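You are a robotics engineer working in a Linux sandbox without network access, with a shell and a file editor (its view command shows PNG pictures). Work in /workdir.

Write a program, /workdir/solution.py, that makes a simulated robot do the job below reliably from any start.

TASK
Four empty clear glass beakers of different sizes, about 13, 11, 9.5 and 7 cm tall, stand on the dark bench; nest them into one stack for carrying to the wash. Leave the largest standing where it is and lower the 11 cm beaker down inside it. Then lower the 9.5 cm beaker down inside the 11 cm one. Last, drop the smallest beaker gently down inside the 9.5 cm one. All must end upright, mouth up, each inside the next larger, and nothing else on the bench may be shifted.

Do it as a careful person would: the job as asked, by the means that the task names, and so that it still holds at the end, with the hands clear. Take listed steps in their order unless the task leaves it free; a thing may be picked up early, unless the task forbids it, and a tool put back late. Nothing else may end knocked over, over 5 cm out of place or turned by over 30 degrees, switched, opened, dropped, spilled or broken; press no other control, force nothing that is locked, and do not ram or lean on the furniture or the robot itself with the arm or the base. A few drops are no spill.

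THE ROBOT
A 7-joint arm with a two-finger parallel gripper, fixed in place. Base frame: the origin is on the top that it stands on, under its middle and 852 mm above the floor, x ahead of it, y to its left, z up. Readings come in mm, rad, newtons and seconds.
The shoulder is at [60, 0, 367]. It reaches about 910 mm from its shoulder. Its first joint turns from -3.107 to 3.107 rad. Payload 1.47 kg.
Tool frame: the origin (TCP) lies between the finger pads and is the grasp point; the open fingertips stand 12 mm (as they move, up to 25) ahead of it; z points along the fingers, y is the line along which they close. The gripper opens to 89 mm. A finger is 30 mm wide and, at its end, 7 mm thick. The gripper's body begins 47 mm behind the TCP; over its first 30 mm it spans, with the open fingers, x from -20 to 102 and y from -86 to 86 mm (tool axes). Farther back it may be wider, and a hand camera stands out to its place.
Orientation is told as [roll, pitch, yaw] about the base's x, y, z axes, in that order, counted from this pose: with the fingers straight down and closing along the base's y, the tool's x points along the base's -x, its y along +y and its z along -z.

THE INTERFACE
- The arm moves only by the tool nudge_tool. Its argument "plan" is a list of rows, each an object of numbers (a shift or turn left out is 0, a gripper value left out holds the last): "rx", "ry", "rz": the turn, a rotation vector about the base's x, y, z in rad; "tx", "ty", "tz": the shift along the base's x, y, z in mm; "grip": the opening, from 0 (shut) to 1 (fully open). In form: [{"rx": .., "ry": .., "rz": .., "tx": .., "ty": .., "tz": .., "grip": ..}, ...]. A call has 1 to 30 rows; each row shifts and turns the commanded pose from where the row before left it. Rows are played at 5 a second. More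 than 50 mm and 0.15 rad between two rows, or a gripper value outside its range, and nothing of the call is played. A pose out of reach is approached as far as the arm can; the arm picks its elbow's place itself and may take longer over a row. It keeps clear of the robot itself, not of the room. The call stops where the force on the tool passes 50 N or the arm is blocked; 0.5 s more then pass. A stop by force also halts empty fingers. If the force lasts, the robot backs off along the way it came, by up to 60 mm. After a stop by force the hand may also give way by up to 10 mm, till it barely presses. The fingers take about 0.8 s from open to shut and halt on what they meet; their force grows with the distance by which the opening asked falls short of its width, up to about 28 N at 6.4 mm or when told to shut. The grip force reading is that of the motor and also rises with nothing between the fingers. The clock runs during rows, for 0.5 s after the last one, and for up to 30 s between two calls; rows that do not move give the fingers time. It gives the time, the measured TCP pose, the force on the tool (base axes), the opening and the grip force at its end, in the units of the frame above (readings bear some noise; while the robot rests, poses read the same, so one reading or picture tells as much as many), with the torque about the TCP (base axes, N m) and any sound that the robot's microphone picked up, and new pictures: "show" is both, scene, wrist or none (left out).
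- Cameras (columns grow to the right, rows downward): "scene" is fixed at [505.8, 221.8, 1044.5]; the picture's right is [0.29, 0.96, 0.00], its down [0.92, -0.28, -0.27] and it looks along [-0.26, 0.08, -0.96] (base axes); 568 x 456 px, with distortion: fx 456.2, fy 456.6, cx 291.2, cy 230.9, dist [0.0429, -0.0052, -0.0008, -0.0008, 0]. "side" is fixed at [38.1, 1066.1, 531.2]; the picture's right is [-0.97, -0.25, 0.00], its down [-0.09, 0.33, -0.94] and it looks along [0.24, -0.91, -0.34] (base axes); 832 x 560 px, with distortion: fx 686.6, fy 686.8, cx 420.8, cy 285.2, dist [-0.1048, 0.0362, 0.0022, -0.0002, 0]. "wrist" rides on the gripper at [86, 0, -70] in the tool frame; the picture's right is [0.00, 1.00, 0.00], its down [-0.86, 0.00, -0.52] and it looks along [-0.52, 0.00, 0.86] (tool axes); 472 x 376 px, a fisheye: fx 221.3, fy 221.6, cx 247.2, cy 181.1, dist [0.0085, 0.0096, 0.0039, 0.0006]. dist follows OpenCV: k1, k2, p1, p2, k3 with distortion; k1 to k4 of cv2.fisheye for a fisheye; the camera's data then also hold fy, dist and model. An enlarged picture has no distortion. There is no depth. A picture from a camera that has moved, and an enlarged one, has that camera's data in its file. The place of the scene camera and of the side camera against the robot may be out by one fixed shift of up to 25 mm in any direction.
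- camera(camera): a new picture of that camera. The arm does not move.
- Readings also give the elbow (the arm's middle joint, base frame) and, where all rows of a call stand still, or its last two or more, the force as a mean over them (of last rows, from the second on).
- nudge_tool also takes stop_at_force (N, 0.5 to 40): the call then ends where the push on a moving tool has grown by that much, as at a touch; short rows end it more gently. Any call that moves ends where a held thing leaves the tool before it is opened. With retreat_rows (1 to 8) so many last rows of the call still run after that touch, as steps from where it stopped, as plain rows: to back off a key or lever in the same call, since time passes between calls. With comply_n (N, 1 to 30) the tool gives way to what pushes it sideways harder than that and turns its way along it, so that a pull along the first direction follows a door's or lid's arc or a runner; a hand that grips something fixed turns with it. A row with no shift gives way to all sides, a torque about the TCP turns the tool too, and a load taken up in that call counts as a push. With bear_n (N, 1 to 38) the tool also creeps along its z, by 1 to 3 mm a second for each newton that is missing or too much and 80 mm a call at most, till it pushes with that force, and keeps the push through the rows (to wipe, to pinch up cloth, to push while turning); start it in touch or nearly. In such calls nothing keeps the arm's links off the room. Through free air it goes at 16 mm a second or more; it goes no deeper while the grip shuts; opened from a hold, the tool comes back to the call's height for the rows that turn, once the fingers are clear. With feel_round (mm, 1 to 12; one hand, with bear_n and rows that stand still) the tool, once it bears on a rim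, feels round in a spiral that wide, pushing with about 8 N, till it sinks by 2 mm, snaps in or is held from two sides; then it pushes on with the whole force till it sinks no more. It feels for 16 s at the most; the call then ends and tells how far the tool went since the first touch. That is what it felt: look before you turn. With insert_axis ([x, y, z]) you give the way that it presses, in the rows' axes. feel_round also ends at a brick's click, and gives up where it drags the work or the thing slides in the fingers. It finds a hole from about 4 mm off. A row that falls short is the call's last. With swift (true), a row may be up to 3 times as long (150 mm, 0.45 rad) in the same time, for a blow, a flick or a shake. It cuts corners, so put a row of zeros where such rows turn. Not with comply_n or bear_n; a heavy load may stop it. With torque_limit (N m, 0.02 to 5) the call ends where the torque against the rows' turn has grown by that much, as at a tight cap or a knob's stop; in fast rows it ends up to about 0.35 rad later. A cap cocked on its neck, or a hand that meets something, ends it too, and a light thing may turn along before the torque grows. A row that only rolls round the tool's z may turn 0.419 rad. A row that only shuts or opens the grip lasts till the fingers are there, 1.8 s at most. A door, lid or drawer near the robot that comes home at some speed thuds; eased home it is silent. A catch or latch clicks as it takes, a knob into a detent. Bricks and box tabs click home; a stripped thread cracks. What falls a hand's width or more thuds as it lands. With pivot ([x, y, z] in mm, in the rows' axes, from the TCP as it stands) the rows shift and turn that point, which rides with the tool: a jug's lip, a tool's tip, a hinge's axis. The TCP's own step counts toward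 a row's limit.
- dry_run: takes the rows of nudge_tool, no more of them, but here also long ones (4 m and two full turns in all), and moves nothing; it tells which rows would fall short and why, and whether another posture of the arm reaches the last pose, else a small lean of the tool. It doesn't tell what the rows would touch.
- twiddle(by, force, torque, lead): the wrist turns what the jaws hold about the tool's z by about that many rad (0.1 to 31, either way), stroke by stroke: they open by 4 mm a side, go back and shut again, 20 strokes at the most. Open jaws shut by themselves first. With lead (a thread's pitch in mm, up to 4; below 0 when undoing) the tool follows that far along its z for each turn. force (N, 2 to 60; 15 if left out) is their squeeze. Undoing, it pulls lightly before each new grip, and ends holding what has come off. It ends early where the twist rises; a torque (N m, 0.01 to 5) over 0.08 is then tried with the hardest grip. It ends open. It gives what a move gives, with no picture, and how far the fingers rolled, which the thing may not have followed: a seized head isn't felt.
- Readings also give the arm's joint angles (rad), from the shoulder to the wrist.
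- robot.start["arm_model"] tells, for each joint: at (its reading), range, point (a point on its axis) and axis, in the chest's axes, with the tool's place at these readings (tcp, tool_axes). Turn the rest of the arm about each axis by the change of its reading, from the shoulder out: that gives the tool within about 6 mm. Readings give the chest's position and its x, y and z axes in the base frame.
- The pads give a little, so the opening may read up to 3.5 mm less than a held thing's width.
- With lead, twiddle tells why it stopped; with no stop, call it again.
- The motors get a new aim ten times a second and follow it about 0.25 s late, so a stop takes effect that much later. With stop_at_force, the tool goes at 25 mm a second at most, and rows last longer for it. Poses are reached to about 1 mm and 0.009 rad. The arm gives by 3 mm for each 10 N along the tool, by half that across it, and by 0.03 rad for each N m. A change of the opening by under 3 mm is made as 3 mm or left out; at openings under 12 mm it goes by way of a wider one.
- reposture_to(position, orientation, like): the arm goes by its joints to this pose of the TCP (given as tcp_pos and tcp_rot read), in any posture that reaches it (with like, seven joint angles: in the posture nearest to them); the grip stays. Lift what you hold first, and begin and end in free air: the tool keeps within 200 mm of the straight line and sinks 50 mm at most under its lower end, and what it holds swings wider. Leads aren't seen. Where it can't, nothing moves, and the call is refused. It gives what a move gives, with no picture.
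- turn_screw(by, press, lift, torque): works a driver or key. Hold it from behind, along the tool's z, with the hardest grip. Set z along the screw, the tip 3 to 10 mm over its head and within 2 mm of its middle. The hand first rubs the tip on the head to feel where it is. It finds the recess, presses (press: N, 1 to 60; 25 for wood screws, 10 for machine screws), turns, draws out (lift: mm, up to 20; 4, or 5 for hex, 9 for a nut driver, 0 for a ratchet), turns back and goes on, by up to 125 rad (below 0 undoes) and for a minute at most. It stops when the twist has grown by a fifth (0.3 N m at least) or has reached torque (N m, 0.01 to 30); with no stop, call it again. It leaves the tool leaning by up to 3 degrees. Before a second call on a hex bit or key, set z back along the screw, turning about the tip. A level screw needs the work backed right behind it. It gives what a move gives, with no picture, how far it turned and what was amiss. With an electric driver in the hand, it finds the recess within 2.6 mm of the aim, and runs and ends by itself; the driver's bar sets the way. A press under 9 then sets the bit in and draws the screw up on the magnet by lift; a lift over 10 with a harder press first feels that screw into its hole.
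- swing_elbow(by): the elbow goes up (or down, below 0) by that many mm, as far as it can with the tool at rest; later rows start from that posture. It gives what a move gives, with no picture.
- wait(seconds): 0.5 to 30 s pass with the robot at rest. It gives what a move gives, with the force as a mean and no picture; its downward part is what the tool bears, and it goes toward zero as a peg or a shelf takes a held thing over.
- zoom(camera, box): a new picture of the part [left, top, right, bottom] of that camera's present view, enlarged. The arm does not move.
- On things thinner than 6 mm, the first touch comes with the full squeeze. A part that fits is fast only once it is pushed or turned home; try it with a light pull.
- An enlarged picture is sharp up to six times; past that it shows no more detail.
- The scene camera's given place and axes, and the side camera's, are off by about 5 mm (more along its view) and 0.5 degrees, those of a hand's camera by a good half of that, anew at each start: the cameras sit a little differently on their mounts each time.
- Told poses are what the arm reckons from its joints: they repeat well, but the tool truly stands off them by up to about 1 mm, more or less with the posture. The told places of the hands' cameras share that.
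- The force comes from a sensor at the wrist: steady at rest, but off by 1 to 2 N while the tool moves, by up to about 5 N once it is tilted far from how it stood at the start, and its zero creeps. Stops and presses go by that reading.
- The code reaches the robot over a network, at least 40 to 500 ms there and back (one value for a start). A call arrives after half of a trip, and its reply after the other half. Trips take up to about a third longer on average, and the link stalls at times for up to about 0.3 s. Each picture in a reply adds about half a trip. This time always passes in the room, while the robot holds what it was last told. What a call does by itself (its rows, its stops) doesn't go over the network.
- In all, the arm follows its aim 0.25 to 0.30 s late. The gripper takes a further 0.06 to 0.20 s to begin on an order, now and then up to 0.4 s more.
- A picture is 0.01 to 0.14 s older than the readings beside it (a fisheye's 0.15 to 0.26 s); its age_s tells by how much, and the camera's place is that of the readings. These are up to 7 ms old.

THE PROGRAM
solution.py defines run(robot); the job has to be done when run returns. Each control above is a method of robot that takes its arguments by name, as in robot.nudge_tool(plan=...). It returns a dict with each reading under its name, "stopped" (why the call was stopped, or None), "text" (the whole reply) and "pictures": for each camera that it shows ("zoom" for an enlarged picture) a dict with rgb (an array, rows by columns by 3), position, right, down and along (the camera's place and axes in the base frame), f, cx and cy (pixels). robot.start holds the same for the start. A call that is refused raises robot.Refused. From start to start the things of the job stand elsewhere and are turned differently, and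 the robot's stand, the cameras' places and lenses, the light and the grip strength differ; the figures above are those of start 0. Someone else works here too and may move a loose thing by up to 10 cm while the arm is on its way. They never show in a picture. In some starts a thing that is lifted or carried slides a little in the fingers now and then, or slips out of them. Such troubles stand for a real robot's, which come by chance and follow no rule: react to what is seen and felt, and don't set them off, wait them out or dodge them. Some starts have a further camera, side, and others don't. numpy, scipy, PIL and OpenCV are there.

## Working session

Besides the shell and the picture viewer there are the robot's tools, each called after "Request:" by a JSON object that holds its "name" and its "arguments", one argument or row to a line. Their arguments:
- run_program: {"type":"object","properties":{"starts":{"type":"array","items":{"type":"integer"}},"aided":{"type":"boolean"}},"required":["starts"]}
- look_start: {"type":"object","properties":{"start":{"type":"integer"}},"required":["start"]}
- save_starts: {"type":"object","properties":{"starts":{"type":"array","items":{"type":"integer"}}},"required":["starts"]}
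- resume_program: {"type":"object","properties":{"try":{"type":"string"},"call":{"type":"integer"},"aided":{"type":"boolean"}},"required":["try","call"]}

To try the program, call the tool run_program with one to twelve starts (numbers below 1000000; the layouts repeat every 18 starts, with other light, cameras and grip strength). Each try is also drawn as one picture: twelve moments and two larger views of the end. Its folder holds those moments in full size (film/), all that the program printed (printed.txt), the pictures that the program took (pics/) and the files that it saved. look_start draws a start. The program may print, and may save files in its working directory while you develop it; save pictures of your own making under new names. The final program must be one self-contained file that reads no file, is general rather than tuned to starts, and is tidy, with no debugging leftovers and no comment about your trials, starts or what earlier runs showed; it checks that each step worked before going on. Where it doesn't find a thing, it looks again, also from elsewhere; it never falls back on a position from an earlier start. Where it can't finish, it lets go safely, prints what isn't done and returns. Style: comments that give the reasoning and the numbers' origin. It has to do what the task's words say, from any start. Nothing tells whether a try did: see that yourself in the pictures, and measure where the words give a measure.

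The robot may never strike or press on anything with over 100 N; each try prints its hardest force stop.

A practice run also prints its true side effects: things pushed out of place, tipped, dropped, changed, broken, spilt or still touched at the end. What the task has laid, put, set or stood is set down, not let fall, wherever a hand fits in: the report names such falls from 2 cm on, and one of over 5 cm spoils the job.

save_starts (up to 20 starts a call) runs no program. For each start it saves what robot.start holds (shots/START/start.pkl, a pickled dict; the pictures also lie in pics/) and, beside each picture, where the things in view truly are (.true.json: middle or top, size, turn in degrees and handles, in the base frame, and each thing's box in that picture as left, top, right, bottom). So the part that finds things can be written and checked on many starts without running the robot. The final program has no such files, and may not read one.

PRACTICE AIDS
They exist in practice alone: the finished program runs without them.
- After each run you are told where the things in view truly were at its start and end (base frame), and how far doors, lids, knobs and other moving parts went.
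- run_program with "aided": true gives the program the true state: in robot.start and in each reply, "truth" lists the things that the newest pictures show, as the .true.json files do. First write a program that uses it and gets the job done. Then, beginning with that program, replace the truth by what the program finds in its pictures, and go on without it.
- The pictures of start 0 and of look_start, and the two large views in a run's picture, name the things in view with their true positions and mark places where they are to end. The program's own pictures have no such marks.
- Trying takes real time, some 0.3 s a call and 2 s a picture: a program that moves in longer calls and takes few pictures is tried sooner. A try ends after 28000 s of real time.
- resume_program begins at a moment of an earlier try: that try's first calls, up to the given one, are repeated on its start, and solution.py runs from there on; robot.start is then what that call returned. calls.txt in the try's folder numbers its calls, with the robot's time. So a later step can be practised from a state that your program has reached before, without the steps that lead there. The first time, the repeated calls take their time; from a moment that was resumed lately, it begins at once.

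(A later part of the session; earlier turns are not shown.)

```bash
cd /workdir && sed -n 660,1000p dev/sol.py; cat dev/mk.sh; cat dev/sm.py
```

```text
    def scan_around(self):
        """Gather leads with the wrist camera, turning it about over the bench."""
        size = np.tile(self.robot.start["pictures"]["wrist"]["rgb"].shape[1::-1], 2)
        place = self.middle()
        self.hover(place, SURVEY_LEVEL)
        for roll in (2.3, 0.8, -0.8, -2.3):
            self.arm.go(place + SURVEY_LEVEL * UP, [0, outward_yaw(place) - roll])
            for box in ([0.12, 0, 0.6, 0.6], [0.45, 0, 0.93, 0.6]):  # the view past the fingers, in halves
                self.leads += search(self.wrist_picture(size * box), self.bench)

    def places_for(self, k):
        """Where beaker k may be, the likeliest first, looking from elsewhere as they run out."""
        if k in self.feet:
            yield self.feet[k]
        tried = []
        for scan, least in ((None, 0.2), (self.scan_room, 0.2), (self.scan_around, 0.18),
                            (self.scan_room, 0.15), (lambda: self.scan_room("side"), 0.12)):
            if scan:
                scan()
            for _ in range(2):
                taken = tried + [foot for j, foot in self.feet.items() if j != k]
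                fresh = [(score, foot) for score, j, foot in self.leads
                         if j == k and score > least and all(apart(foot, other) > 45 for other in taken)]
                if fresh:
                    tried.append(max(fresh, key=lambda lead: lead[0])[1])
                    yield tried[-1]

    def find(self, k):
        """Visit the places where beaker k may be, from high up, and map what stands about them."""
        for place in self.places_for(k):
            self.hover(place + HEIGHT[k] * UP, SURVEY_LEVEL)
            self.survey()
            # A room camera may be 35 out, and someone may have moved the beaker by 100.
            if self.look(k, place, 36, RIGHT_SIZE) or self.look(k, place, 120, RIGHT_SIZE):
                self.leads = [lead for lead in self.leads if lead[1] != k]
                return
        raise Trouble(f"the {NAME[k]} is nowhere to be seen standing")

    def views_of(self, k):
        """The uncrowded ones of six poses that point the hand at beaker k's mouth.

        Views from all round show the mount's sideways error; leaning ones
        tell its error along the tool from the bench's height.
        """
        lip = self.feet[k] + HEIGHT[k] * UP
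        for roll, lean, higher in ((0.6, 0.3, 50), (1.8, -0.2, 20), (1.8, 0.2, 10),
                                   (0, 0, 0), (-1.8, 0.3, 10), (-0.6, -0.25, 50)):
            turn = [lean, outward_yaw(lip) - roll]
            pose = backed_up(lip, turn, self.bench + HOVER_LEVEL + higher), turn
            if self.crowding(*pose, *pose) < 100:
                yield pose

    def calibrate(self):
        """Solve the wrist camera's mount and the bench's height at the best placed beaker."""
        def drawback(k):
            # Within 180 of the edge, a lip may be seen against the light floor and vanish.
            return (max(180 - self.edge.depth(self.feet[k]), 0) + abs(apart(self.feet[k], SHOULDER) - 480) / 4
                    - 100 * len(list(self.views_of(k))) + 150 * self.tried.count(k))

        k = min(self.feet, key=drawback)
        self.tried.append(k)
        self.hover(self.feet[k] + HEIGHT[k] * UP, HOVER_LEVEL + 50)
        sightings = []
        for pose in self.views_of(k):
            self.arm.go(*pose)
            cam = self.close_up(k, self.feet[k], 20)
            seen, score = fit(cam, k, self.feet[k], 20, 15)
            if score > RIGHT_SIZE:
                sightings.append((cam, seen))
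        while len(sightings) >= 4:
            lip, mount, misfits = solve_mount(sightings)
            if misfits.max() < 3:
                self.mount, self.bench = mount, lip[2] - HEIGHT[k]
                self.feet = {j: np.r_[foot[:2], self.bench] for j, foot in self.feet.items()}
                return
            del sightings[misfits.argmax()]
        self.find(k)
        raise Trouble(f"the views of the {NAME[k]} disagree")

    def inspect_stack(self, due):
        """Look into the stack for where it stands and what it holds; beaker `due` should be in it.

        The lamp's glare on the bench can hide a lip; it shifts with the camera's height.
        """
        found = False
        for level in (HOVER_LEVEL + 10, HOVER_LEVEL + 60, SURVEY_LEVEL):
            self.hover(self.feet[0] + HEIGHT[0] * UP, level)
            cam = self.close_up(0, self.feet[0], 20)
            foot = self.measure(cam, 0, self.feet[0], 20)
            if foot is None:
                continue
            self.feet[0], found = foot, True
            for k in range(self.nested, min(self.nested + 2, 4)):
                inner = self.measure(cam, k, np.r_[(foot + self.mouth)[:2], foot[2] + k * FLOOR], 0)
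                if inner is not None and k <= self.begun:
                    self.nested, self.mouth = k, inner - foot
            if self.nested >= due:
                break
        if not found:
            self.find(0)
            raise Trouble(f"the {NAME[0]} was not where it had been")
        self.feet = {k: foot for k, foot in self.feet.items() if not 0 < k <= self.nested}

    # ---- handling

    def pick_stop(self, foot, grip):
        """A stop for plan(): in along the fingers, then straight up."""
        def route(turn):
            grasp = grasp_point(foot, grip, turn)
            return [backed_up(grasp, turn, self.bench + HOVER_LEVEL), grasp, grasp + LIFT * UP]
        return foot, route

    def put_stop(self, foot, grip, lowest=0):
        """A stop for plan(): straight down, the TCP staying `lowest` over the bench."""
        def route(turn):
            grasp = grasp_point(foot, grip, turn)
            return [grasp + LIFT * UP, np.r_[grasp[:2], max(grasp[2], self.bench + lowest)]]
        return foot, route

    def sight_carried(self, part, span):
        """How well a part of the carried beaker shows, and how far it is from where it should hang."""
        k = self.carried
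        foot = self.arm.point - grasp_point(0, self.grip, self.arm.turn)
        cam = self.close_up(k, foot, 12)
        shifts = grid(either_way(span, 0.6), either_way(span, 0.6), [0])
        scores = match_all(edge_match, cam, edge_field(cam, 0.6 * pixels_per_mm(cam, foot)), k, foot + shifts, part)
        best = np.argmax(scores - 0.01 * norm(shifts))  # in doubt, the smaller shift
        return scores[best], shifts[best]

    def pressure(self):
        """How far the glass keeps the fingers from the opening asked: 2.5 in a weak hold, 4 or more in a firm one."""
        return abs(self.arm.state["width"] - self.grip.hold)

    def holding(self):
        """A beaker counts as lost only if it is neither felt nor seen in the fingers."""
        return self.pressure() > 1.5 or self.sight_carried(NEAR_LIP, 5)[0] > PRESENT

    def check_hold(self):
        if not self.holding():
            raise Trouble(f"the {NAME[self.carried]} has slipped out")

    def pick(self, k, grip, turn):
        """Look at beaker k once more from right over it, take it and lift it."""
        planned = self.feet[k]
        self.arm.go(backed_up(grasp_point(planned, grip, turn), turn, self.bench + HOVER_LEVEL), turn, opening=OPEN)
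        if not self.look(k, planned, 20):
            self.find(k)
            raise Trouble(f"the {NAME[k]} was not where it had been")
        grasp = grasp_point(self.feet[k], grip, turn)
        self.arm.set_opening(grip.free)
        self.grip = grip
        self.arm.settle(grasp - 50 * pointing(turn), turn)  # the tips are still short of the rim
        if self.arm.touches(grasp, turn) and norm(self.arm.point - grasp) > 3:
            raise Trouble(f"the fingers met something at the {NAME[k]}")
        self.arm.set_opening(grip.hold)
        if self.pressure() < 1.5:
            raise Trouble(f"the fingers found no hold on the {NAME[k]}")
        self.carried = k
        self.arm.go(grasp + 10 * UP, turn, speed=50)  # try the hold where a fall does no harm
        if self.pressure() < 1.5:
            self.arm.touches(grasp, turn, speed=8)
            self.let_go()
            raise Trouble(f"the hold on the {NAME[k]} gave way")
        self.arm.go(grasp + LIFT * UP, turn, speed=100)
        self.check_hold()

    def let_go(self):
        """Free the fingers and draw them straight out."""
        self.arm.set_opening(self.grip.free)
        self.carried, turn = None, self.arm.turn
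        if self.arm.point[2] < self.bench + HOVER_LEVEL:
            self.arm.go(self.arm.point - 45 * pointing(turn), turn, speed=50)
            self.arm.go(np.r_[self.arm.point[:2], self.bench + HOVER_LEVEL + 10], turn)
        self.grip = None

    def set_down(self, foot, turn):
        """Stand the carried beaker on the bench."""
        grasp = grasp_point(foot, self.grip, turn)
        self.arm.go(grasp + LIFT * UP, turn, speed=120)
        if self.holding():
            if self.arm.touches(grasp + 6 * UP, turn) and self.arm.point[2] > grasp[2] + 15:
                self.map.mark_taken(foot)
                self.feet[self.carried] = self.free_spot(self.carried)
                raise Trouble("something is in the way on the bench")
            self.arm.touches(grasp - 4 * UP, turn, speed=8)
        self.let_go()

    def free_spot(self, k):
        """Bare bench in easy reach, with room for the hand, as near to beaker k as may be."""
        cells, room = self.map.CELLS, self.map.room()
        for j, foot in self.feet.items():
            if j != k:
                room = np.minimum(room, apart(cells, foot) - LIP[j] - 30)
        reach = apart(cells, SHOULDER)
        room[(reach < 330) | (reach > 680)] = 0  # clear of the robot's stand, and no lean needed
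        best = np.argmax(np.minimum(room, 80) - 0.1 * apart(cells, self.feet[k]))
        if room[best] < LIP[k] + 12:
            raise Trouble("no free spot on the bench")
        return np.r_[cells[best], self.bench]

    def fetch(self, k):
        """Bring a far beaker nearer. Held from outside, it allows the lean that the reach needs."""
        spot, grip = self.free_spot(k), OUTSIDE[k]
        turns = self.plan([self.pick_stop(self.feet[k], grip), self.put_stop(spot, grip)], ANY_LEANS, [k])
        if turns is None:
            raise Trouble(f"the {NAME[k]} is out of reach")
        self.pick(k, grip, turns[0])
        self.set_down(spot, turns[1])
        self.feet[k] = spot

    def plan_carry(self, k):
        """The turns for taking beaker k and for lowering it into the stack."""
        stops = [self.pick_stop(self.feet[k], INSIDE[k]), self.put_stop(self.feet[0], INSIDE[k], RELEASE_LEVEL[k])]
        return self.plan(stops, INSIDE_LEANS, [k], EASY_LEAN[k])

    def lower(self, seat, turn):
        """Lower the carried beaker into the stack as far as it goes, and let go."""
        # Creep over the last 10. A touch well above them is one on the stack's mouth.
        end = np.r_[seat[:2], self.bench + RELEASE_LEVEL[self.carried]]
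        way = np.linspace(end + 10 * UP, end, 11)
        # Beside a binder, the wrist may have to stop over that a little sooner.
        clear = self.gaps(way, np.tile(turn, (len(way), 1)), self.feet).min(1) > 0
        if not self.arm.touches(way[0], turn):
            self.arm.touches(way[np.cumprod(clear[1:]).sum()], turn, speed=4)
        if self.arm.point[2] > end[2] + 17:
            raise Trouble(f"the {NAME[self.carried]} caught on the way down")
        self.let_go()

    def nest(self, k):
        if k not in self.feet:
            self.find(k)
        turns = self.plan_carry(k)
        # The fingers nearly fill the smallest beaker, so that it would tilt if they leant to reach it.
        farther = apart(self.feet[k], SHOULDER) > apart(self.feet[0], SHOULDER)
        if turns is None or (k == 3 and farther and turns[0][0] > np.radians(EASY_LEAN[k] + 1)):
            self.fetch(k)
            turns = self.plan_carry(k)
        if turns is None:
            raise Trouble("the stack is out of reach")
        grip, turn = INSIDE[k], turns[1]
        self.pick(k, grip, turns[0])
        score, sway = self.sight_carried(NEAR_FOOT, 16)
        sway = Rotation.from_euler("z", turn[1] - turns[0][1]).apply(sway) * (score > PRESENT)
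        # A tilted beaker fits while its foot is off by less than the play on both sides; walls are 2.5 thick.
        if norm(sway) > 2 * (WALL[k - 1] - 2.5 - WALL[k]):
            raise Trouble(f"the {NAME[k]} hangs askew")
        self.arm.go(grasp_point(self.feet[0], grip, turn) + LIFT * UP, turn, speed=120)
        self.check_hold()
        if not self.look(0, self.feet[0], 20):  # through the carried beaker
            raise Trouble("the stack was not where it had been")
        seat = grasp_point(self.feet[0] + self.mouth + FLOOR * UP - 0.6 * sway, grip, turn)
        self.arm.settle(np.r_[seat[:2], self.arm.point[2]], turn)
        self.lower(seat, turn)

    def recover(self):
        """Get the hand empty and clear: a beaker still held is stood back on the bench."""
        if self.carried and self.holding():
            origin, turn = self.feet[self.carried], self.arm.turn
            self.arm.go(np.r_[self.arm.point[:2], grasp_point(origin, self.grip, turn)[2] + LIFT], turn, speed=50)
            turns = self.plan([self.put_stop(origin, self.grip)], [np.degrees(turn[0])], [self.carried]) or [turn]
            self.set_down(origin, turns[0])
        elif self.grip:
            self.let_go()

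    def work(self):
        """Carry on from whatever has been done so far."""
        self.recover()
        if self.mount is None:
            if not self.feet:
                self.scan_room()
                self.leave_start()
            # The clearest first: by the time for a hidden one, the arm has left its place.
            clarity = [max([score for score, j, _ in self.leads if j == k], default=0) for k in range(4)]
            for k in sorted(set(range(4)) - set(self.feet), key=lambda k: -clarity[k]):
                self.find(k)
            self.calibrate()
        self.inspect_stack(self.nested)
        for k in range(self.nested + 1, 4):
            self.begun = k
            self.nest(k)
            self.inspect_stack(k)
            if self.nested < k:
                raise Trouble(f"the {NAME[k]} is not seen in the stack")
        self.hover(self.feet[0] + HEIGHT[0] * UP, SURVEY_LEVEL)


def run(robot):
    job = Nesting(robot)
    # Each new attempt favours another side to look and grip from.
    for job.roll in (0.4, -0.5, 1.2) * 4:
        try:
            job.work()
            print("All four beakers stand nested.")
            return
        except (Trouble, robot.Refused) as trouble:
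            print(f"Setback: {trouble}.")
        if job.arm.bumps >= 3:  # do not keep running into the same thing
            break
    try:
        job.recover()
    except (Trouble, robot.Refused) as trouble:
        print(f"The hand could not be cleared: {trouble}.")
    for k in range(job.nested + 1, 4):
        print(f"Not done: the {NAME[k]} is not in the {NAME[k - 1]}.")
cat /workdir/dev/sol.py /workdir/dev/debug_tail.py $@ > /workdir/solution.py
import sys,glob,re
for d in sorted(sum([glob.glob(f'/workdir/runs/{a}*/log.txt') for a in sys.argv[1:]],[])):
    t=open(d).read(); F=lambda p:re.findall(p,t)
    el=list(map(int,F(r' el(-?\d+)')))
    print(d.split('/')[-2],'cal',F(r'mount n(\d).*\] (\S+)\n'),'el',min(el),max(el),'shelf',sorted(map(int,F(r' sh(-?\d+)')))[:3],'edge',F(r'edge (.*)')[:1]+F(r'edge (.*)')[-1:],'str',len(F('straighten')),max([abs(float(x)) for x in F(r'q3 (\S+)')]+[0]),'plans',' '.join(F(r'plan (None|\[\(.*\), \(.*)')).replace(', ',',').replace('[(0,0.3),(0,0.3)]','-'))
    print('    out',' '.join(sorted(F(r'span(?:20|36|120) .* s(\S+)'))[:4]),'in',' '.join(sorted(F(r'k[123] span0 .* s(\S+)'))[:3]),'w',' '.join(F(r'set_opening (?:53|42|26) -> (\S+)')),'/',' '.join(F(r' w(\S+) el.*touch stopped')),'sway',' '.join(x.replace(' 0. ]',']').replace('  ',' ') for x in F(r'sight_carried \d+ (.*)')),'touch',' '.join(F(r'touches True level (\S+)')),*set(F(r"\['(.*?)'\]")),*F(r'(blocked.{20})'))
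```

```bash
cd /workdir && sh dev/mk.sh && cat dev/debug_tail.py
```

```text
# DEBUG
import pickle as _pk
_fit=fit
def fit(cam,k,foot,span,heights=(0,)):
    lip,s=_fit(cam,k,foot,span,heights); _log(f'fit k{k} span{span} {(lip-HEIGHT[k]*UP).round(1)} d{(lip-HEIGHT[k]*UP-foot).round(1)} s{s:.2f}'); return lip,s
_sm=solve_mount
def solve_mount(s):
    r=_sm(s); _log(f'mount n{len(s)} {r[0].round(1)} {(r[1]*[1,1,1,1e3,1e3,1e3]).round(1)} {r[2].max():.1f}'); return r
_L=[]; _J=[]
def _log(t): _L.append(f"{_J[0].arm.state['clock']:6.1f} {t}")
def _wrap(c,n,f):
    o=getattr(c,n)
    def w(s,*a,**k):
        r=o(s,*a,**k); t=f(s,a,k,r)
        if t: _log(n+' '+t)
        return r
    setattr(c,n,w)
_wrap(Nesting,'__init__',lambda s,a,k,r:_J.insert(0,s))
_wrap(Nesting,'plan',lambda s,a,k,r:str(r and [(round(np.degrees(t[0])),round(float(outward_yaw(p[0])-t[1]),1)) for t,p in zip(r,a[0])]))
for _n in('scan_room','scan_around'): _wrap(Nesting,_n,lambda s,a,k,r:' '.join(f'{x:.2f}:{j}{f[:2].round()}' for x,j,f in sorted(s.leads,key=lambda l:-l[0])[:12]))
_wrap(Arm,'set_opening',lambda s,a,k,r:f"{a[0]} -> {s.state['width']} F{s.state['ft_force']}")
_wrap(Arm,'play',lambda s,a,k,r:f"{np.round(a[0],1)} err{(s.point-a[0]).round(1)} sh{s.shelf:.0f} w{s.state['width']} el{(s.state['elbow']-SHOULDER)@unit(np.cross(UP,arm_balls(s.point[None],s.turn[None])[0][0]-SHOULDER)):.0f} F{s.state['ft_force']} {[l for l in s.state['text'].splitlines() if 'leant' in l or 'out of reach' in l or 'sound' in l] or ''} {'touch' if k else ''} {s.state['stopped'] or ''}")
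_wrap(Nesting,'sight_carried',lambda s,a,k,r:f'{len(a[0])} {r[0]:.2f} {r[1].round(1)}')
_wrap(Arm,'touches',lambda s,a,k,r:f'{r} level {s.point[2]-_J[0].bench:.1f}')
_wrap(Nesting,'survey',lambda s,a,k,r:f'edge {np.degrees(np.arctan2(s.edge.inward[1],s.edge.inward[0])):.0f} {s.edge.offset}')
_st=Arm.straighten
def _straighten(s):
    q,p,t=s.state['joint angles'][2],s.point,s.state['clock']; _st(s)
    if s.state['clock']!=t: _log(f"straighten q3 {q:.2f} {s.state['joint angles'][2]:.2f} d{norm(s.point-p):.1f} {s.state['stopped'] or ''}")
Arm.straighten=_straighten
_pl=Arm.play
def _play(s,point,turn,*a,**k):
    j=_J[0]; _,c,r=arm_balls(np.linspace(s.point,point,9),np.linspace(s.turn,turn,9))
    s.shelf=(np.hypot(np.maximum(500-j.edge.depth(c),0),np.maximum(628-c[...,2]+j.bench,0))-r).min()
    return _pl(s,point,turn,*a,**k)
Arm.play=_play
_run=run
def run(robot):
    try: _run(robot)
    finally:
        open('log.txt','w').write('\n'.join(_L)+'\n'); j=_J[0]
        _pk.dump(dict(tall=j.map.tall.data,room=j.map.room(),bench=j.bench,mount=j.mount),open('map.pkl','wb'))
```

Request:
{"name": "run_program", "arguments": {
  "starts": [66,67,68,69,70,71,72,73,74,75,76,77]
}}

```text
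start 66: the program ran to its end; ended at 217 s after 116 calls; force stops 0; side effects: none; picture: runs/025_start66/film.png
truly, at the start (base frame, mm): glass beaker middle [472.0, 485.0, 51.0], turned -155.0 degrees; beaker top [482.0, 227.0, 0.0], turned -99.0 degrees; dirty glass beaker middle [237.0, 221.0, 43.0], turned 176.0 degrees; beaker top [472.0, 485.0, 0.0], turned -155.0 degrees; glass beaker middle [604.0, 356.0, 31.0], turned -19.0 degrees; dirty beaker top [237.0, 221.0, 0.0], turned 176.0 degrees
truly, at the end (base frame, mm): glass beaker middle [482.0, 228.0, 55.0], turned -175.0 degrees; beaker top [482.0, 227.0, 0.0], turned -99.0 degrees; dirty glass beaker middle [482.0, 228.0, 51.0], turned 155.0 degrees; beaker top [482.0, 228.0, 4.0], turned -175.0 degrees; glass beaker middle [482.0, 229.0, 43.0], turned -26.0 degrees; dirty beaker top [482.0, 228.0, 8.0], turned 155.0 degrees; glass beaker middle [482.0, 227.0, 59.0], turned -99.0 degrees; safety goggles middle [658.0, 104.0, 33.0], turned -133.0 degrees; pen middle [514.0, -8.0, 1.0], turned -43.0 degrees; ring binder middle [427.0, -132.0, 155.0], turned -133.0 degrees; stapler arm middle [818.0, 321.0, 37.0], turned to -0.0 degrees (shut 0.0, open 9.0); rubber stamp middle [747.0, 457.0, 35.0], turned -133.0 degrees; stapler middle [819.0, 323.0, 12.0], turned -113.0 degrees
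truly, parts that move: stapler arm turns from 0 (shut) to 9 (open) degrees: -0 at the start, -0 to -0 on the way, -0 at the end; sixth assay bench cabinet top drawer slides from 0 (shut) to 430 (open) mm: 0 at the start, 0 to 0 on the way, 0 at the end
All four beakers stand nested.

start 67: the program ran to its end; ended at 187 s after 117 calls; force stops 0; side effects: none; picture: runs/025_start67/film.png
truly, at the start (base frame, mm): glass beaker middle [263.0, 442.0, 53.0], turned -122.0 degrees; beaker top [365.0, 194.0, 2.0], turned -65.0 degrees; dirty glass beaker middle [117.0, 265.0, 45.0], turned 39.0 degrees; beaker top [263.0, 442.0, 2.0], turned -122.0 degrees; glass beaker middle [468.0, 267.0, 33.0], turned 41.0 degrees; dirty beaker top [117.0, 265.0, 2.0], turned 39.0 degrees
truly, at the end (base frame, mm): glass beaker middle [365.0, 195.0, 57.0], turned -154.0 degrees; beaker top [365.0, 195.0, 2.0], turned -65.0 degrees; dirty glass beaker middle [367.0, 195.0, 53.0], turned -8.0 degrees; beaker top [365.0, 195.0, 6.0], turned -154.0 degrees; glass beaker middle [367.0, 195.0, 45.0], turned 40.0 degrees; dirty beaker top [367.0, 195.0, 10.0], turned -8.0 degrees; glass beaker middle [365.0, 195.0, 61.0], turned -65.0 degrees; ring binder middle [433.0, -122.0, 157.0], turned -130.0 degrees; safety goggles middle [652.0, 125.0, 35.0], turned -130.0 degrees; pen middle [514.0, 6.0, 3.0], turned -40.0 degrees; ring binder middle [378.0, -187.0, 157.0], turned -130.0 degrees; rubber stamp middle [582.0, 477.0, 37.0], turned -130.0 degrees
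truly, parts that move: stapler arm turns from 0 (shut) to 9 (open) degrees: -0 at the start, -0 to -0 on the way, -0 at the end; sixth assay bench cabinet top drawer slides from 0 (shut) to 430 (open) mm: 0 at the start, 0 to 0 on the way, 0 at the end
All four beakers stand nested.

start 68: the program ran to its end; ended at 222 s after 128 calls; force stops 0; side effects: none; picture: runs/025_start68/film.png
truly, at the start (base frame, mm): glass beaker middle [429.0, 538.0, 56.0], turned 131.0 degrees; beaker top [352.0, 95.0, 4.0], turned -111.0 degrees; dirty glass beaker middle [285.0, 472.0, 47.0], turned -96.0 degrees; beaker top [429.0, 538.0, 4.0], turned 131.0 degrees; glass beaker middle [655.0, 286.0, 35.0], turned -29.0 degrees; dirty beaker top [285.0, 472.0, 4.0], turned -96.0 degrees; ring binder middle [380.0, -124.0, 159.0], turned -138.0 degrees; glass beaker middle [352.0, 95.0, 64.0], turned -111.0 degrees; ring binder middle [317.0, -181.0, 159.0], turned -138.0 degrees; media bottle middle [368.0, -132.0, 740.0], turned -157.0 degrees; pen middle [478.0, -9.0, 5.0], turned -48.0 degrees; ring binder middle [254.0, -238.0, 159.0], turned -138.0 degrees; safety goggles middle [632.0, 90.0, 37.0], turned -138.0 degrees
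truly, at the end (base frame, mm): glass beaker middle [352.0, 94.0, 60.0], turned 163.0 degrees; beaker top [352.0, 94.0, 4.0], turned -111.0 degrees; dirty glass beaker middle [352.0, 93.0, 55.0], turned -74.0 degrees; beaker top [352.0, 94.0, 8.0], turned 163.0 degrees; glass beaker middle [348.0, 91.0, 47.0], turned -73.0 degrees; dirty beaker top [352.0, 93.0, 12.0], turned -74.0 degrees; glass beaker middle [352.0, 94.0, 64.0], turned -111.0 degrees; ring binder middle [380.0, -124.0, 159.0], turned -138.0 degrees; ring binder middle [317.0, -181.0, 159.0], turned -138.0 degrees; pen middle [478.0, -9.0, 5.0], turned -48.0 degrees; ring binder middle [254.0, -238.0, 159.0], turned -138.0 degrees; safety goggles middle [632.0, 90.0, 37.0], turned -138.0 degrees; ring binder middle [191.0, -295.0, 159.0], turned -138.0 degrees
truly, parts that move: stapler arm turns from 0 (shut) to 9 (open) degrees: -0 at the start, -0 to -0 on the way, -0 at the end; sixth assay bench cabinet top drawer slides from 0 (shut) to 430 (open) mm: 0 at the start, 0 to 0 on the way, 0 at the end
All four beakers stand nested.

start 69: the program ran to its end; ended at 221 s after 127 calls; force stops 0; side effects: none; picture: runs/025_start69/film.png
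truly, at the start (base frame, mm): glass beaker middle [455.0, 504.0, 51.0], turned -145.0 degrees; beaker top [256.0, 123.0, -1.0], turned 121.0 degrees; dirty glass beaker middle [317.0, 571.0, 42.0], turned 141.0 degrees; beaker top [455.0, 504.0, -1.0], turned -145.0 degrees; glass beaker middle [518.0, 231.0, 30.0], turned 61.0 degrees; dirty beaker top [317.0, 571.0, -1.0], turned 141.0 degrees; glass beaker middle [256.0, 123.0, 59.0], turned 121.0 degrees
truly, at the end (base frame, mm): glass beaker middle [255.0, 123.0, 55.0], turned -164.0 degrees; beaker top [255.0, 123.0, -1.0], turned 121.0 degrees; dirty glass beaker middle [254.0, 123.0, 50.0], turned 108.0 degrees; beaker top [255.0, 123.0, 3.0], turned -164.0 degrees; glass beaker middle [252.0, 124.0, 42.0], turned 73.0 degrees; dirty beaker top [254.0, 123.0, 7.0], turned 108.0 degrees; glass beaker middle [255.0, 123.0, 59.0], turned 121.0 degrees; ring binder middle [402.0, -110.0, 154.0], turned -134.0 degrees; ring binder middle [343.0, -171.0, 154.0], turned -134.0 degrees; ring binder middle [284.0, -233.0, 154.0], turned -134.0 degrees; pen middle [491.0, 12.0, 0.0], turned -44.0 degrees; ring binder middle [226.0, -294.0, 154.0], turned -134.0 degrees; safety goggles middle [638.0, 121.0, 32.0], turned -134.0 degrees
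truly, parts that move: stapler arm turns from 0 (shut) to 9 (open) degrees: -0 at the start, -0 to -0 on the way, -0 at the end; sixth assay bench cabinet top drawer slides from 0 (shut) to 430 (open) mm: 0 at the start, 0 to 0 on the way, 0 at the end
Setback: the fingers found no hold on the 7 cm beaker.
All four beakers stand nested.

start 70: the program ran to its end; ended at 173 s after 108 calls; force stops 0; side effects: none; picture: runs/025_start70/film.png
truly, at the start (base frame, mm): glass beaker middle [542.0, 285.0, 50.0], turned -162.0 degrees; beaker top [319.0, 304.0, -2.0], turned -143.0 degrees; dirty glass beaker middle [364.0, 126.0, 42.0], turned 154.0 degrees; beaker top [542.0, 285.0, -2.0], turned -162.0 degrees; glass beaker middle [494.0, 387.0, 29.0], turned -29.0 degrees; dirty beaker top [364.0, 126.0, -2.0], turned 154.0 degrees; ring binder middle [446.0, -108.0, 153.0], turned -135.0 degrees; ring binder middle [386.0, -168.0, 153.0], turned -135.0 degrees; media bottle middle [513.0, -36.0, 734.0], turned -143.0 degrees; media bottle middle [434.0, -117.0, 734.0], turned -155.0 degrees; ring binder middle [325.0, -228.0, 153.0], turned -135.0 degrees; tip box middle [631.0, 78.0, 676.0], turned -136.0 degrees; ring binder middle [265.0, -288.0, 153.0], turned -135.0 degrees; pen middle [538.0, 12.0, -1.0], turned -45.0 degrees
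truly, at the end (base frame, mm): glass beaker middle [319.0, 304.0, 54.0], turned -142.0 degrees; beaker top [319.0, 304.0, -2.0], turned -143.0 degrees; dirty glass beaker middle [320.0, 304.0, 50.0], turned 130.0 degrees; beaker top [319.0, 304.0, 2.0], turned -142.0 degrees; glass beaker middle [317.0, 303.0, 41.0], turned -20.0 degrees; dirty beaker top [320.0, 304.0, 6.0], turned 130.0 degrees; glass beaker middle [319.0, 304.0, 58.0], turned -143.0 degrees; rubber stamp middle [628.0, 454.0, 33.0], turned -135.0 degrees; ring binder middle [446.0, -108.0, 153.0], turned -135.0 degrees
truly, parts that move: stapler arm turns from 0 (shut) to 9 (open) degrees: -0 at the start, -0 to -0 on the way, -0 at the end; sixth assay bench cabinet top drawer slides from 0 (shut) to 430 (open) mm: 0 at the start, 0 to 0 on the way, 0 at the end
All four beakers stand nested.

start 71: the program ran to its end; ended at 286 s after 138 calls; force stops 0; side effects: none; picture: runs/025_start71/film.png
truly, at the start (base frame, mm): glass beaker middle [355.0, 230.0, 53.0], turned 165.0 degrees; beaker top [457.0, -102.0, 1.0], turned 152.0 degrees; dirty glass beaker middle [579.0, -24.0, 45.0], turned -97.0 degrees; beaker top [355.0, 230.0, 1.0], turned 165.0 degrees; glass beaker middle [843.0, -121.0, 32.0], turned 156.0 degrees; dirty beaker top [579.0, -24.0, 1.0], turned -97.0 degrees
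truly, at the end (base frame, mm): glass beaker middle [457.0, -102.0, 57.0], turned 112.0 degrees; beaker top [457.0, -102.0, 1.0], turned 152.0 degrees; dirty glass beaker middle [457.0, -102.0, 53.0], turned -109.0 degrees; beaker top [457.0, -102.0, 5.0], turned 112.0 degrees; glass beaker middle [458.0, -103.0, 44.0], turned 112.0 degrees; dirty beaker top [457.0, -102.0, 9.0], turned -109.0 degrees; glass beaker middle [457.0, -102.0, 61.0], turned 152.0 degrees; safety goggles middle [504.0, -275.0, 35.0], turned -175.0 degrees; pen middle [322.0, -260.0, 2.0], turned -85.0 degrees; ring binder middle [175.0, -293.0, 156.0], turned -175.0 degrees; stapler arm middle [769.0, -222.0, 38.0], turned to -0.0 degrees (shut 0.0, open 9.0); tip box middle [436.0, -269.0, 679.0], turned -176.0 degrees; stapler middle [771.0, -222.0, 13.0], turned -155.0 degrees; ring binder middle [90.0, -300.0, 156.0], turned -175.0 degrees; tip box middle [582.0, -255.0, 679.0], turned -178.0 degrees; rubber stamp middle [804.0, -28.0, 36.0], turned -175.0 degrees
truly, parts that move: stapler arm turns from 0 (shut) to 9 (open) degrees: -0 at the start, -0 to -0 on the way, -0 at the end; gel imager power switch turns from -10 (shut) to 10 (open) degrees: 10 at the start, 10 to 10 on the way, 10 at the end; sixth assay bench cabinet top drawer slides from 0 (shut) to 430 (open) mm: 0 at the start, 0 to 0 on the way, 0 at the end; fifth assay bench cabinet drawer slides from 0 (shut) to 430 (open) mm: 0 at the start, 0 to 0 on the way, 0 at the end; gel imager drawer slides from 0 (shut) to 170 (open) mm: 0 at the start, 0 to 0 on the way, 0 at the end
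All four beakers stand nested.

start 72: the program ran to its end; ended at 231 s after 133 calls; force stops 0; side effects: none; picture: runs/025_start72/film.png
truly, at the start (base frame, mm): glass beaker middle [440.0, 356.0, 47.0], turned -153.0 degrees; beaker top [258.0, 157.0, -5.0], turned -27.0 degrees; dirty glass beaker middle [117.0, 297.0, 38.0], turned -122.0 degrees; beaker top [440.0, 356.0, -5.0], turned -153.0 degrees; glass beaker middle [594.0, 300.0, 26.0], turned 141.0 degrees; dirty beaker top [117.0, 297.0, -5.0], turned -122.0 degrees; ring binder middle [418.0, -117.0, 150.0], turned -137.0 degrees; ring binder middle [356.0, -174.0, 150.0], turned -137.0 degrees; glass beaker middle [258.0, 157.0, 55.0], turned -27.0 degrees; ring binder middle [293.0, -232.0, 150.0], turned -137.0 degrees; media bottle middle [488.0, -47.0, 731.0], turned -145.0 degrees; pen middle [515.0, 0.0, -4.0], turned -47.0 degrees; safety goggles middle [667.0, 100.0, 28.0], turned -137.0 degrees; ring binder middle [231.0, -290.0, 150.0], turned -137.0 degrees
truly, at the end (base frame, mm): glass beaker middle [259.0, 157.0, 51.0], turned -159.0 degrees; beaker top [258.0, 157.0, -5.0], turned -27.0 degrees; dirty glass beaker middle [260.0, 156.0, 46.0], turned -161.0 degrees; beaker top [259.0, 157.0, -1.0], turned -159.0 degrees; glass beaker middle [259.0, 157.0, 38.0], turned 147.0 degrees; dirty beaker top [260.0, 156.0, 3.0], turned -161.0 degrees; glass beaker middle [258.0, 157.0, 55.0], turned -27.0 degrees; ring binder middle [418.0, -117.0, 150.0], turned -137.0 degrees; ring binder middle [356.0, -174.0, 150.0], turned -137.0 degrees; ring binder middle [293.0, -232.0, 150.0], turned -137.0 degrees; pen middle [515.0, 0.0, -4.0], turned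 -47.0 degrees
truly, parts that move: stapler arm turns from 0 (shut) to 9 (open) degrees: -0 at the start, -0 to -0 on the way, -0 at the end
All four beakers stand nested.

start 73: the program ran to its end; ended at 242 s after 130 calls; force stops 0; side effects: none; picture: runs/025_start73/film.png
truly, at the start (base frame, mm): glass beaker middle [326.0, 473.0, 54.0], turned 37.0 degrees; beaker top [559.0, 522.0, 2.0], turned -75.0 degrees; dirty glass beaker middle [293.0, 293.0, 46.0], turned 155.0 degrees; beaker top [326.0, 473.0, 2.0], turned 37.0 degrees; glass beaker middle [693.0, 423.0, 33.0], turned 39.0 degrees; dirty beaker top [293.0, 293.0, 2.0], turned 155.0 degrees; glass beaker middle [559.0, 522.0, 62.0], turned -75.0 degrees
truly, at the end (base frame, mm): glass beaker middle [558.0, 521.0, 58.0], turned 23.0 degrees; beaker top [559.0, 522.0, 2.0], turned -75.0 degrees; dirty glass beaker middle [558.0, 521.0, 54.0], turned 149.0 degrees; beaker top [558.0, 521.0, 6.0], turned 23.0 degrees; glass beaker middle [561.0, 524.0, 45.0], turned 41.0 degrees; dirty beaker top [558.0, 521.0, 10.0], turned 149.0 degrees; glass beaker middle [559.0, 522.0, 62.0], turned -75.0 degrees; rubber stamp middle [705.0, 578.0, 37.0], turned -135.0 degrees; batch card middle [530.0, 644.0, -1.0], turned -135.0 degrees; stapler arm middle [803.0, 322.0, 39.0], turned to -0.0 degrees (shut 0.0, open 9.0); stapler middle [803.0, 324.0, 14.0], turned -115.0 degrees; gel imager power switch middle [874.0, 779.0, 177.0], turned to 10.0 degrees (shut -10.0, open 10.0)
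truly, parts that move: stapler arm turns from 0 (shut) to 9 (open) degrees: -0 at the start, -0 to -0 on the way, -0 at the end; gel imager power switch turns from -10 (shut) to 10 (open) degrees: 10 at the start, 10 to 10 on the way, 10 at the end; sixth assay bench cabinet top drawer slides from 0 (shut) to 430 (open) mm: 0 at the start, 0 to 0 on the way, 0 at the end; fifth assay bench cabinet drawer slides from 0 (shut) to 430 (open) mm: 0 at the start, 0 to 0 on the way, 0 at the end
All four beakers stand nested.

start 74: the program ran to its end; ended at 187 s after 116 calls; force stops 0; side effects: none; picture: runs/025_start74/film.png
truly, at the start (base frame, mm): glass beaker middle [387.0, 497.0, 55.0], turned -142.0 degrees; beaker top [385.0, 189.0, 3.0], turned -42.0 degrees; dirty glass beaker middle [289.0, 389.0, 47.0], turned -22.0 degrees; beaker top [387.0, 497.0, 3.0], turned -142.0 degrees; glass beaker middle [502.0, 294.0, 34.0], turned 13.0 degrees; dirty beaker top [289.0, 389.0, 3.0], turned -22.0 degrees; glass beaker middle [385.0, 189.0, 63.0], turned -42.0 degrees
truly, at the end (base frame, mm): glass beaker middle [384.0, 189.0, 59.0], turned -167.0 degrees; beaker top [384.0, 189.0, 3.0], turned -42.0 degrees; dirty glass beaker middle [383.0, 189.0, 55.0], turned -53.0 degrees; beaker top [384.0, 189.0, 7.0], turned -167.0 degrees; glass beaker middle [383.0, 189.0, 46.0], turned 14.0 degrees; dirty beaker top [383.0, 189.0, 11.0], turned -53.0 degrees; glass beaker middle [384.0, 189.0, 63.0], turned -42.0 degrees; safety goggles middle [624.0, 70.0, 37.0], turned -138.0 degrees; ring binder middle [372.0, -143.0, 158.0], turned -138.0 degrees; pen middle [470.0, -28.0, 4.0], turned -48.0 degrees; ring binder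 middle [309.0, -200.0, 158.0], turned -138.0 degrees
truly, parts that move: stapler arm turns from 0 (shut) to 9 (open) degrees: -0 at the start, -0 to -0 on the way, -0 at the end; sixth assay bench cabinet top drawer slides from 0 (shut) to 430 (open) mm: 0 at the start, 0 to 0 on the way, 0 at the end
All four beakers stand nested.

start 75: the program ran to its end; ended at 191 s after 112 calls; force stops 0; side effects: none; picture: runs/025_start75/film.png
truly, at the start (base frame, mm): glass beaker middle [613.0, 516.0, 50.0], turned -62.0 degrees; beaker top [400.0, 323.0, -2.0], turned -131.0 degrees; dirty glass beaker middle [579.0, 378.0, 42.0], turned -125.0 degrees; beaker top [613.0, 516.0, -2.0], turned -62.0 degrees; glass beaker middle [531.0, 161.0, 29.0], turned 160.0 degrees; dirty beaker top [579.0, 378.0, -2.0], turned -125.0 degrees; glass beaker middle [400.0, 323.0, 58.0], turned -131.0 degrees; tip box middle [619.0, 68.0, 676.0], turned -135.0 degrees; ring binder middle [435.0, -120.0, 153.0], turned -135.0 degrees; tip box middle [721.0, 173.0, 676.0], turned -138.0 degrees; safety goggles middle [675.0, 108.0, 32.0], turned -135.0 degrees; media bottle middle [502.0, -47.0, 734.0], turned -143.0 degrees
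truly, at the end (base frame, mm): glass beaker middle [400.0, 323.0, 54.0], turned -79.0 degrees; beaker top [400.0, 323.0, -2.0], turned -131.0 degrees; dirty glass beaker middle [401.0, 323.0, 50.0], turned -117.0 degrees; beaker top [400.0, 323.0, 2.0], turned -79.0 degrees; glass beaker middle [401.0, 322.0, 41.0], turned -141.0 degrees; dirty beaker top [401.0, 323.0, 6.0], turned -117.0 degrees; glass beaker middle [400.0, 323.0, 58.0], turned -131.0 degrees; safety goggles middle [675.0, 108.0, 32.0], turned -135.0 degrees; pen middle [527.0, 1.0, -1.0], turned -45.0 degrees
truly, parts that move: stapler arm turns from 0 (shut) to 9 (open) degrees: -0 at the start, -0 to -0 on the way, -0 at the end; gel imager power switch turns from -10 (shut) to 10 (open) degrees: 10 at the start, 10 to 10 on the way, 10 at the end; fifth assay bench cabinet drawer slides from 0 (shut) to 430 (open) mm: 0 at the start, 0 to 0 on the way, 0 at the end; sixth assay bench cabinet top drawer slides from 0 (shut) to 430 (open) mm: 0 at the start, 0 to 0 on the way, 0 at the end
All four beakers stand nested.

start 76: the program ran to its end; ended at 229 s after 127 calls; force stops 0; side effects: none; picture: runs/025_start76/film.png
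truly, at the start (base frame, mm): glass beaker middle [514.0, 450.0, 55.0], turned -74.0 degrees; beaker top [411.0, 297.0, 3.0], turned 38.0 degrees; dirty glass beaker middle [161.0, 329.0, 47.0], turned -156.0 degrees; beaker top [514.0, 450.0, 3.0], turned -74.0 degrees; glass beaker middle [746.0, 417.0, 34.0], turned -178.0 degrees; dirty beaker top [161.0, 329.0, 3.0], turned -156.0 degrees; glass beaker middle [411.0, 297.0, 63.0], turned 38.0 degrees; safety goggles middle [675.0, 58.0, 36.0], turned -138.0 degrees
truly, at the end (base frame, mm): glass beaker middle [411.0, 297.0, 59.0], turned -79.0 degrees; beaker top [411.0, 297.0, 3.0], turned 38.0 degrees; dirty glass beaker middle [410.0, 298.0, 55.0], turned 173.0 degrees; beaker top [411.0, 297.0, 7.0], turned -79.0 degrees; glass beaker middle [409.0, 302.0, 46.0], turned 174.0 degrees; dirty beaker top [410.0, 298.0, 11.0], turned 173.0 degrees; glass beaker middle [411.0, 297.0, 63.0], turned 38.0 degrees; safety goggles middle [675.0, 58.0, 36.0], turned -138.0 degrees; rubber stamp middle [693.0, 518.0, 38.0], turned -138.0 degrees
truly, parts that move: stapler arm turns from 0 (shut) to 9 (open) degrees: -0 at the start, -0 to -0 on the way, -0 at the end; sixth assay bench cabinet top drawer slides from 0 (shut) to 430 (open) mm: 0 at the start, 0 to 0 on the way, 0 at the end; fifth assay bench cabinet drawer slides from 0 (shut) to 430 (open) mm: 0 at the start, 0 to 0 on the way, 0 at the end; gel imager drawer slides from 0 (shut) to 170 (open) mm: 0 at the start, 0 to 0 on the way, 0 at the end
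All four beakers stand nested.

start 77: the program ran to its end; ended at 232 s after 136 calls; force stops 0; side effects: none; picture: runs/025_start77/film.png
truly, at the start (base frame, mm): glass beaker middle [411.0, 361.0, 52.0], turned -85.0 degrees; beaker top [190.0, 261.0, 1.0], turned 9.0 degrees; dirty glass beaker middle [348.0, 212.0, 44.0], turned -47.0 degrees; beaker top [411.0, 361.0, 1.0], turned -85.0 degrees; glass beaker middle [630.0, 242.0, 32.0], turned 3.0 degrees; dirty beaker top [348.0, 212.0, 1.0], turned -47.0 degrees; glass beaker middle [190.0, 261.0, 60.0], turned 9.0 degrees
truly, at the end (base frame, mm): glass beaker middle [189.0, 261.0, 56.0], turned -68.0 degrees; beaker top [189.0, 261.0, 1.0], turned 9.0 degrees; dirty glass beaker middle [190.0, 261.0, 52.0], turned -20.0 degrees; beaker top [189.0, 261.0, 5.0], turned -68.0 degrees; glass beaker middle [189.0, 260.0, 44.0], turned 47.0 degrees; dirty beaker top [190.0, 261.0, 9.0], turned -20.0 degrees; glass beaker middle [189.0, 261.0, 60.0], turned 9.0 degrees
truly, parts that move: stapler arm turns from 0 (shut) to 9 (open) degrees: -0 at the start, -0 to -0 on the way, -0 at the end; sixth assay bench cabinet top drawer slides from 0 (shut) to 430 (open) mm: 0 at the start, 0 to 0 on the way, 0 at the end
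All four beakers stand nested.
```

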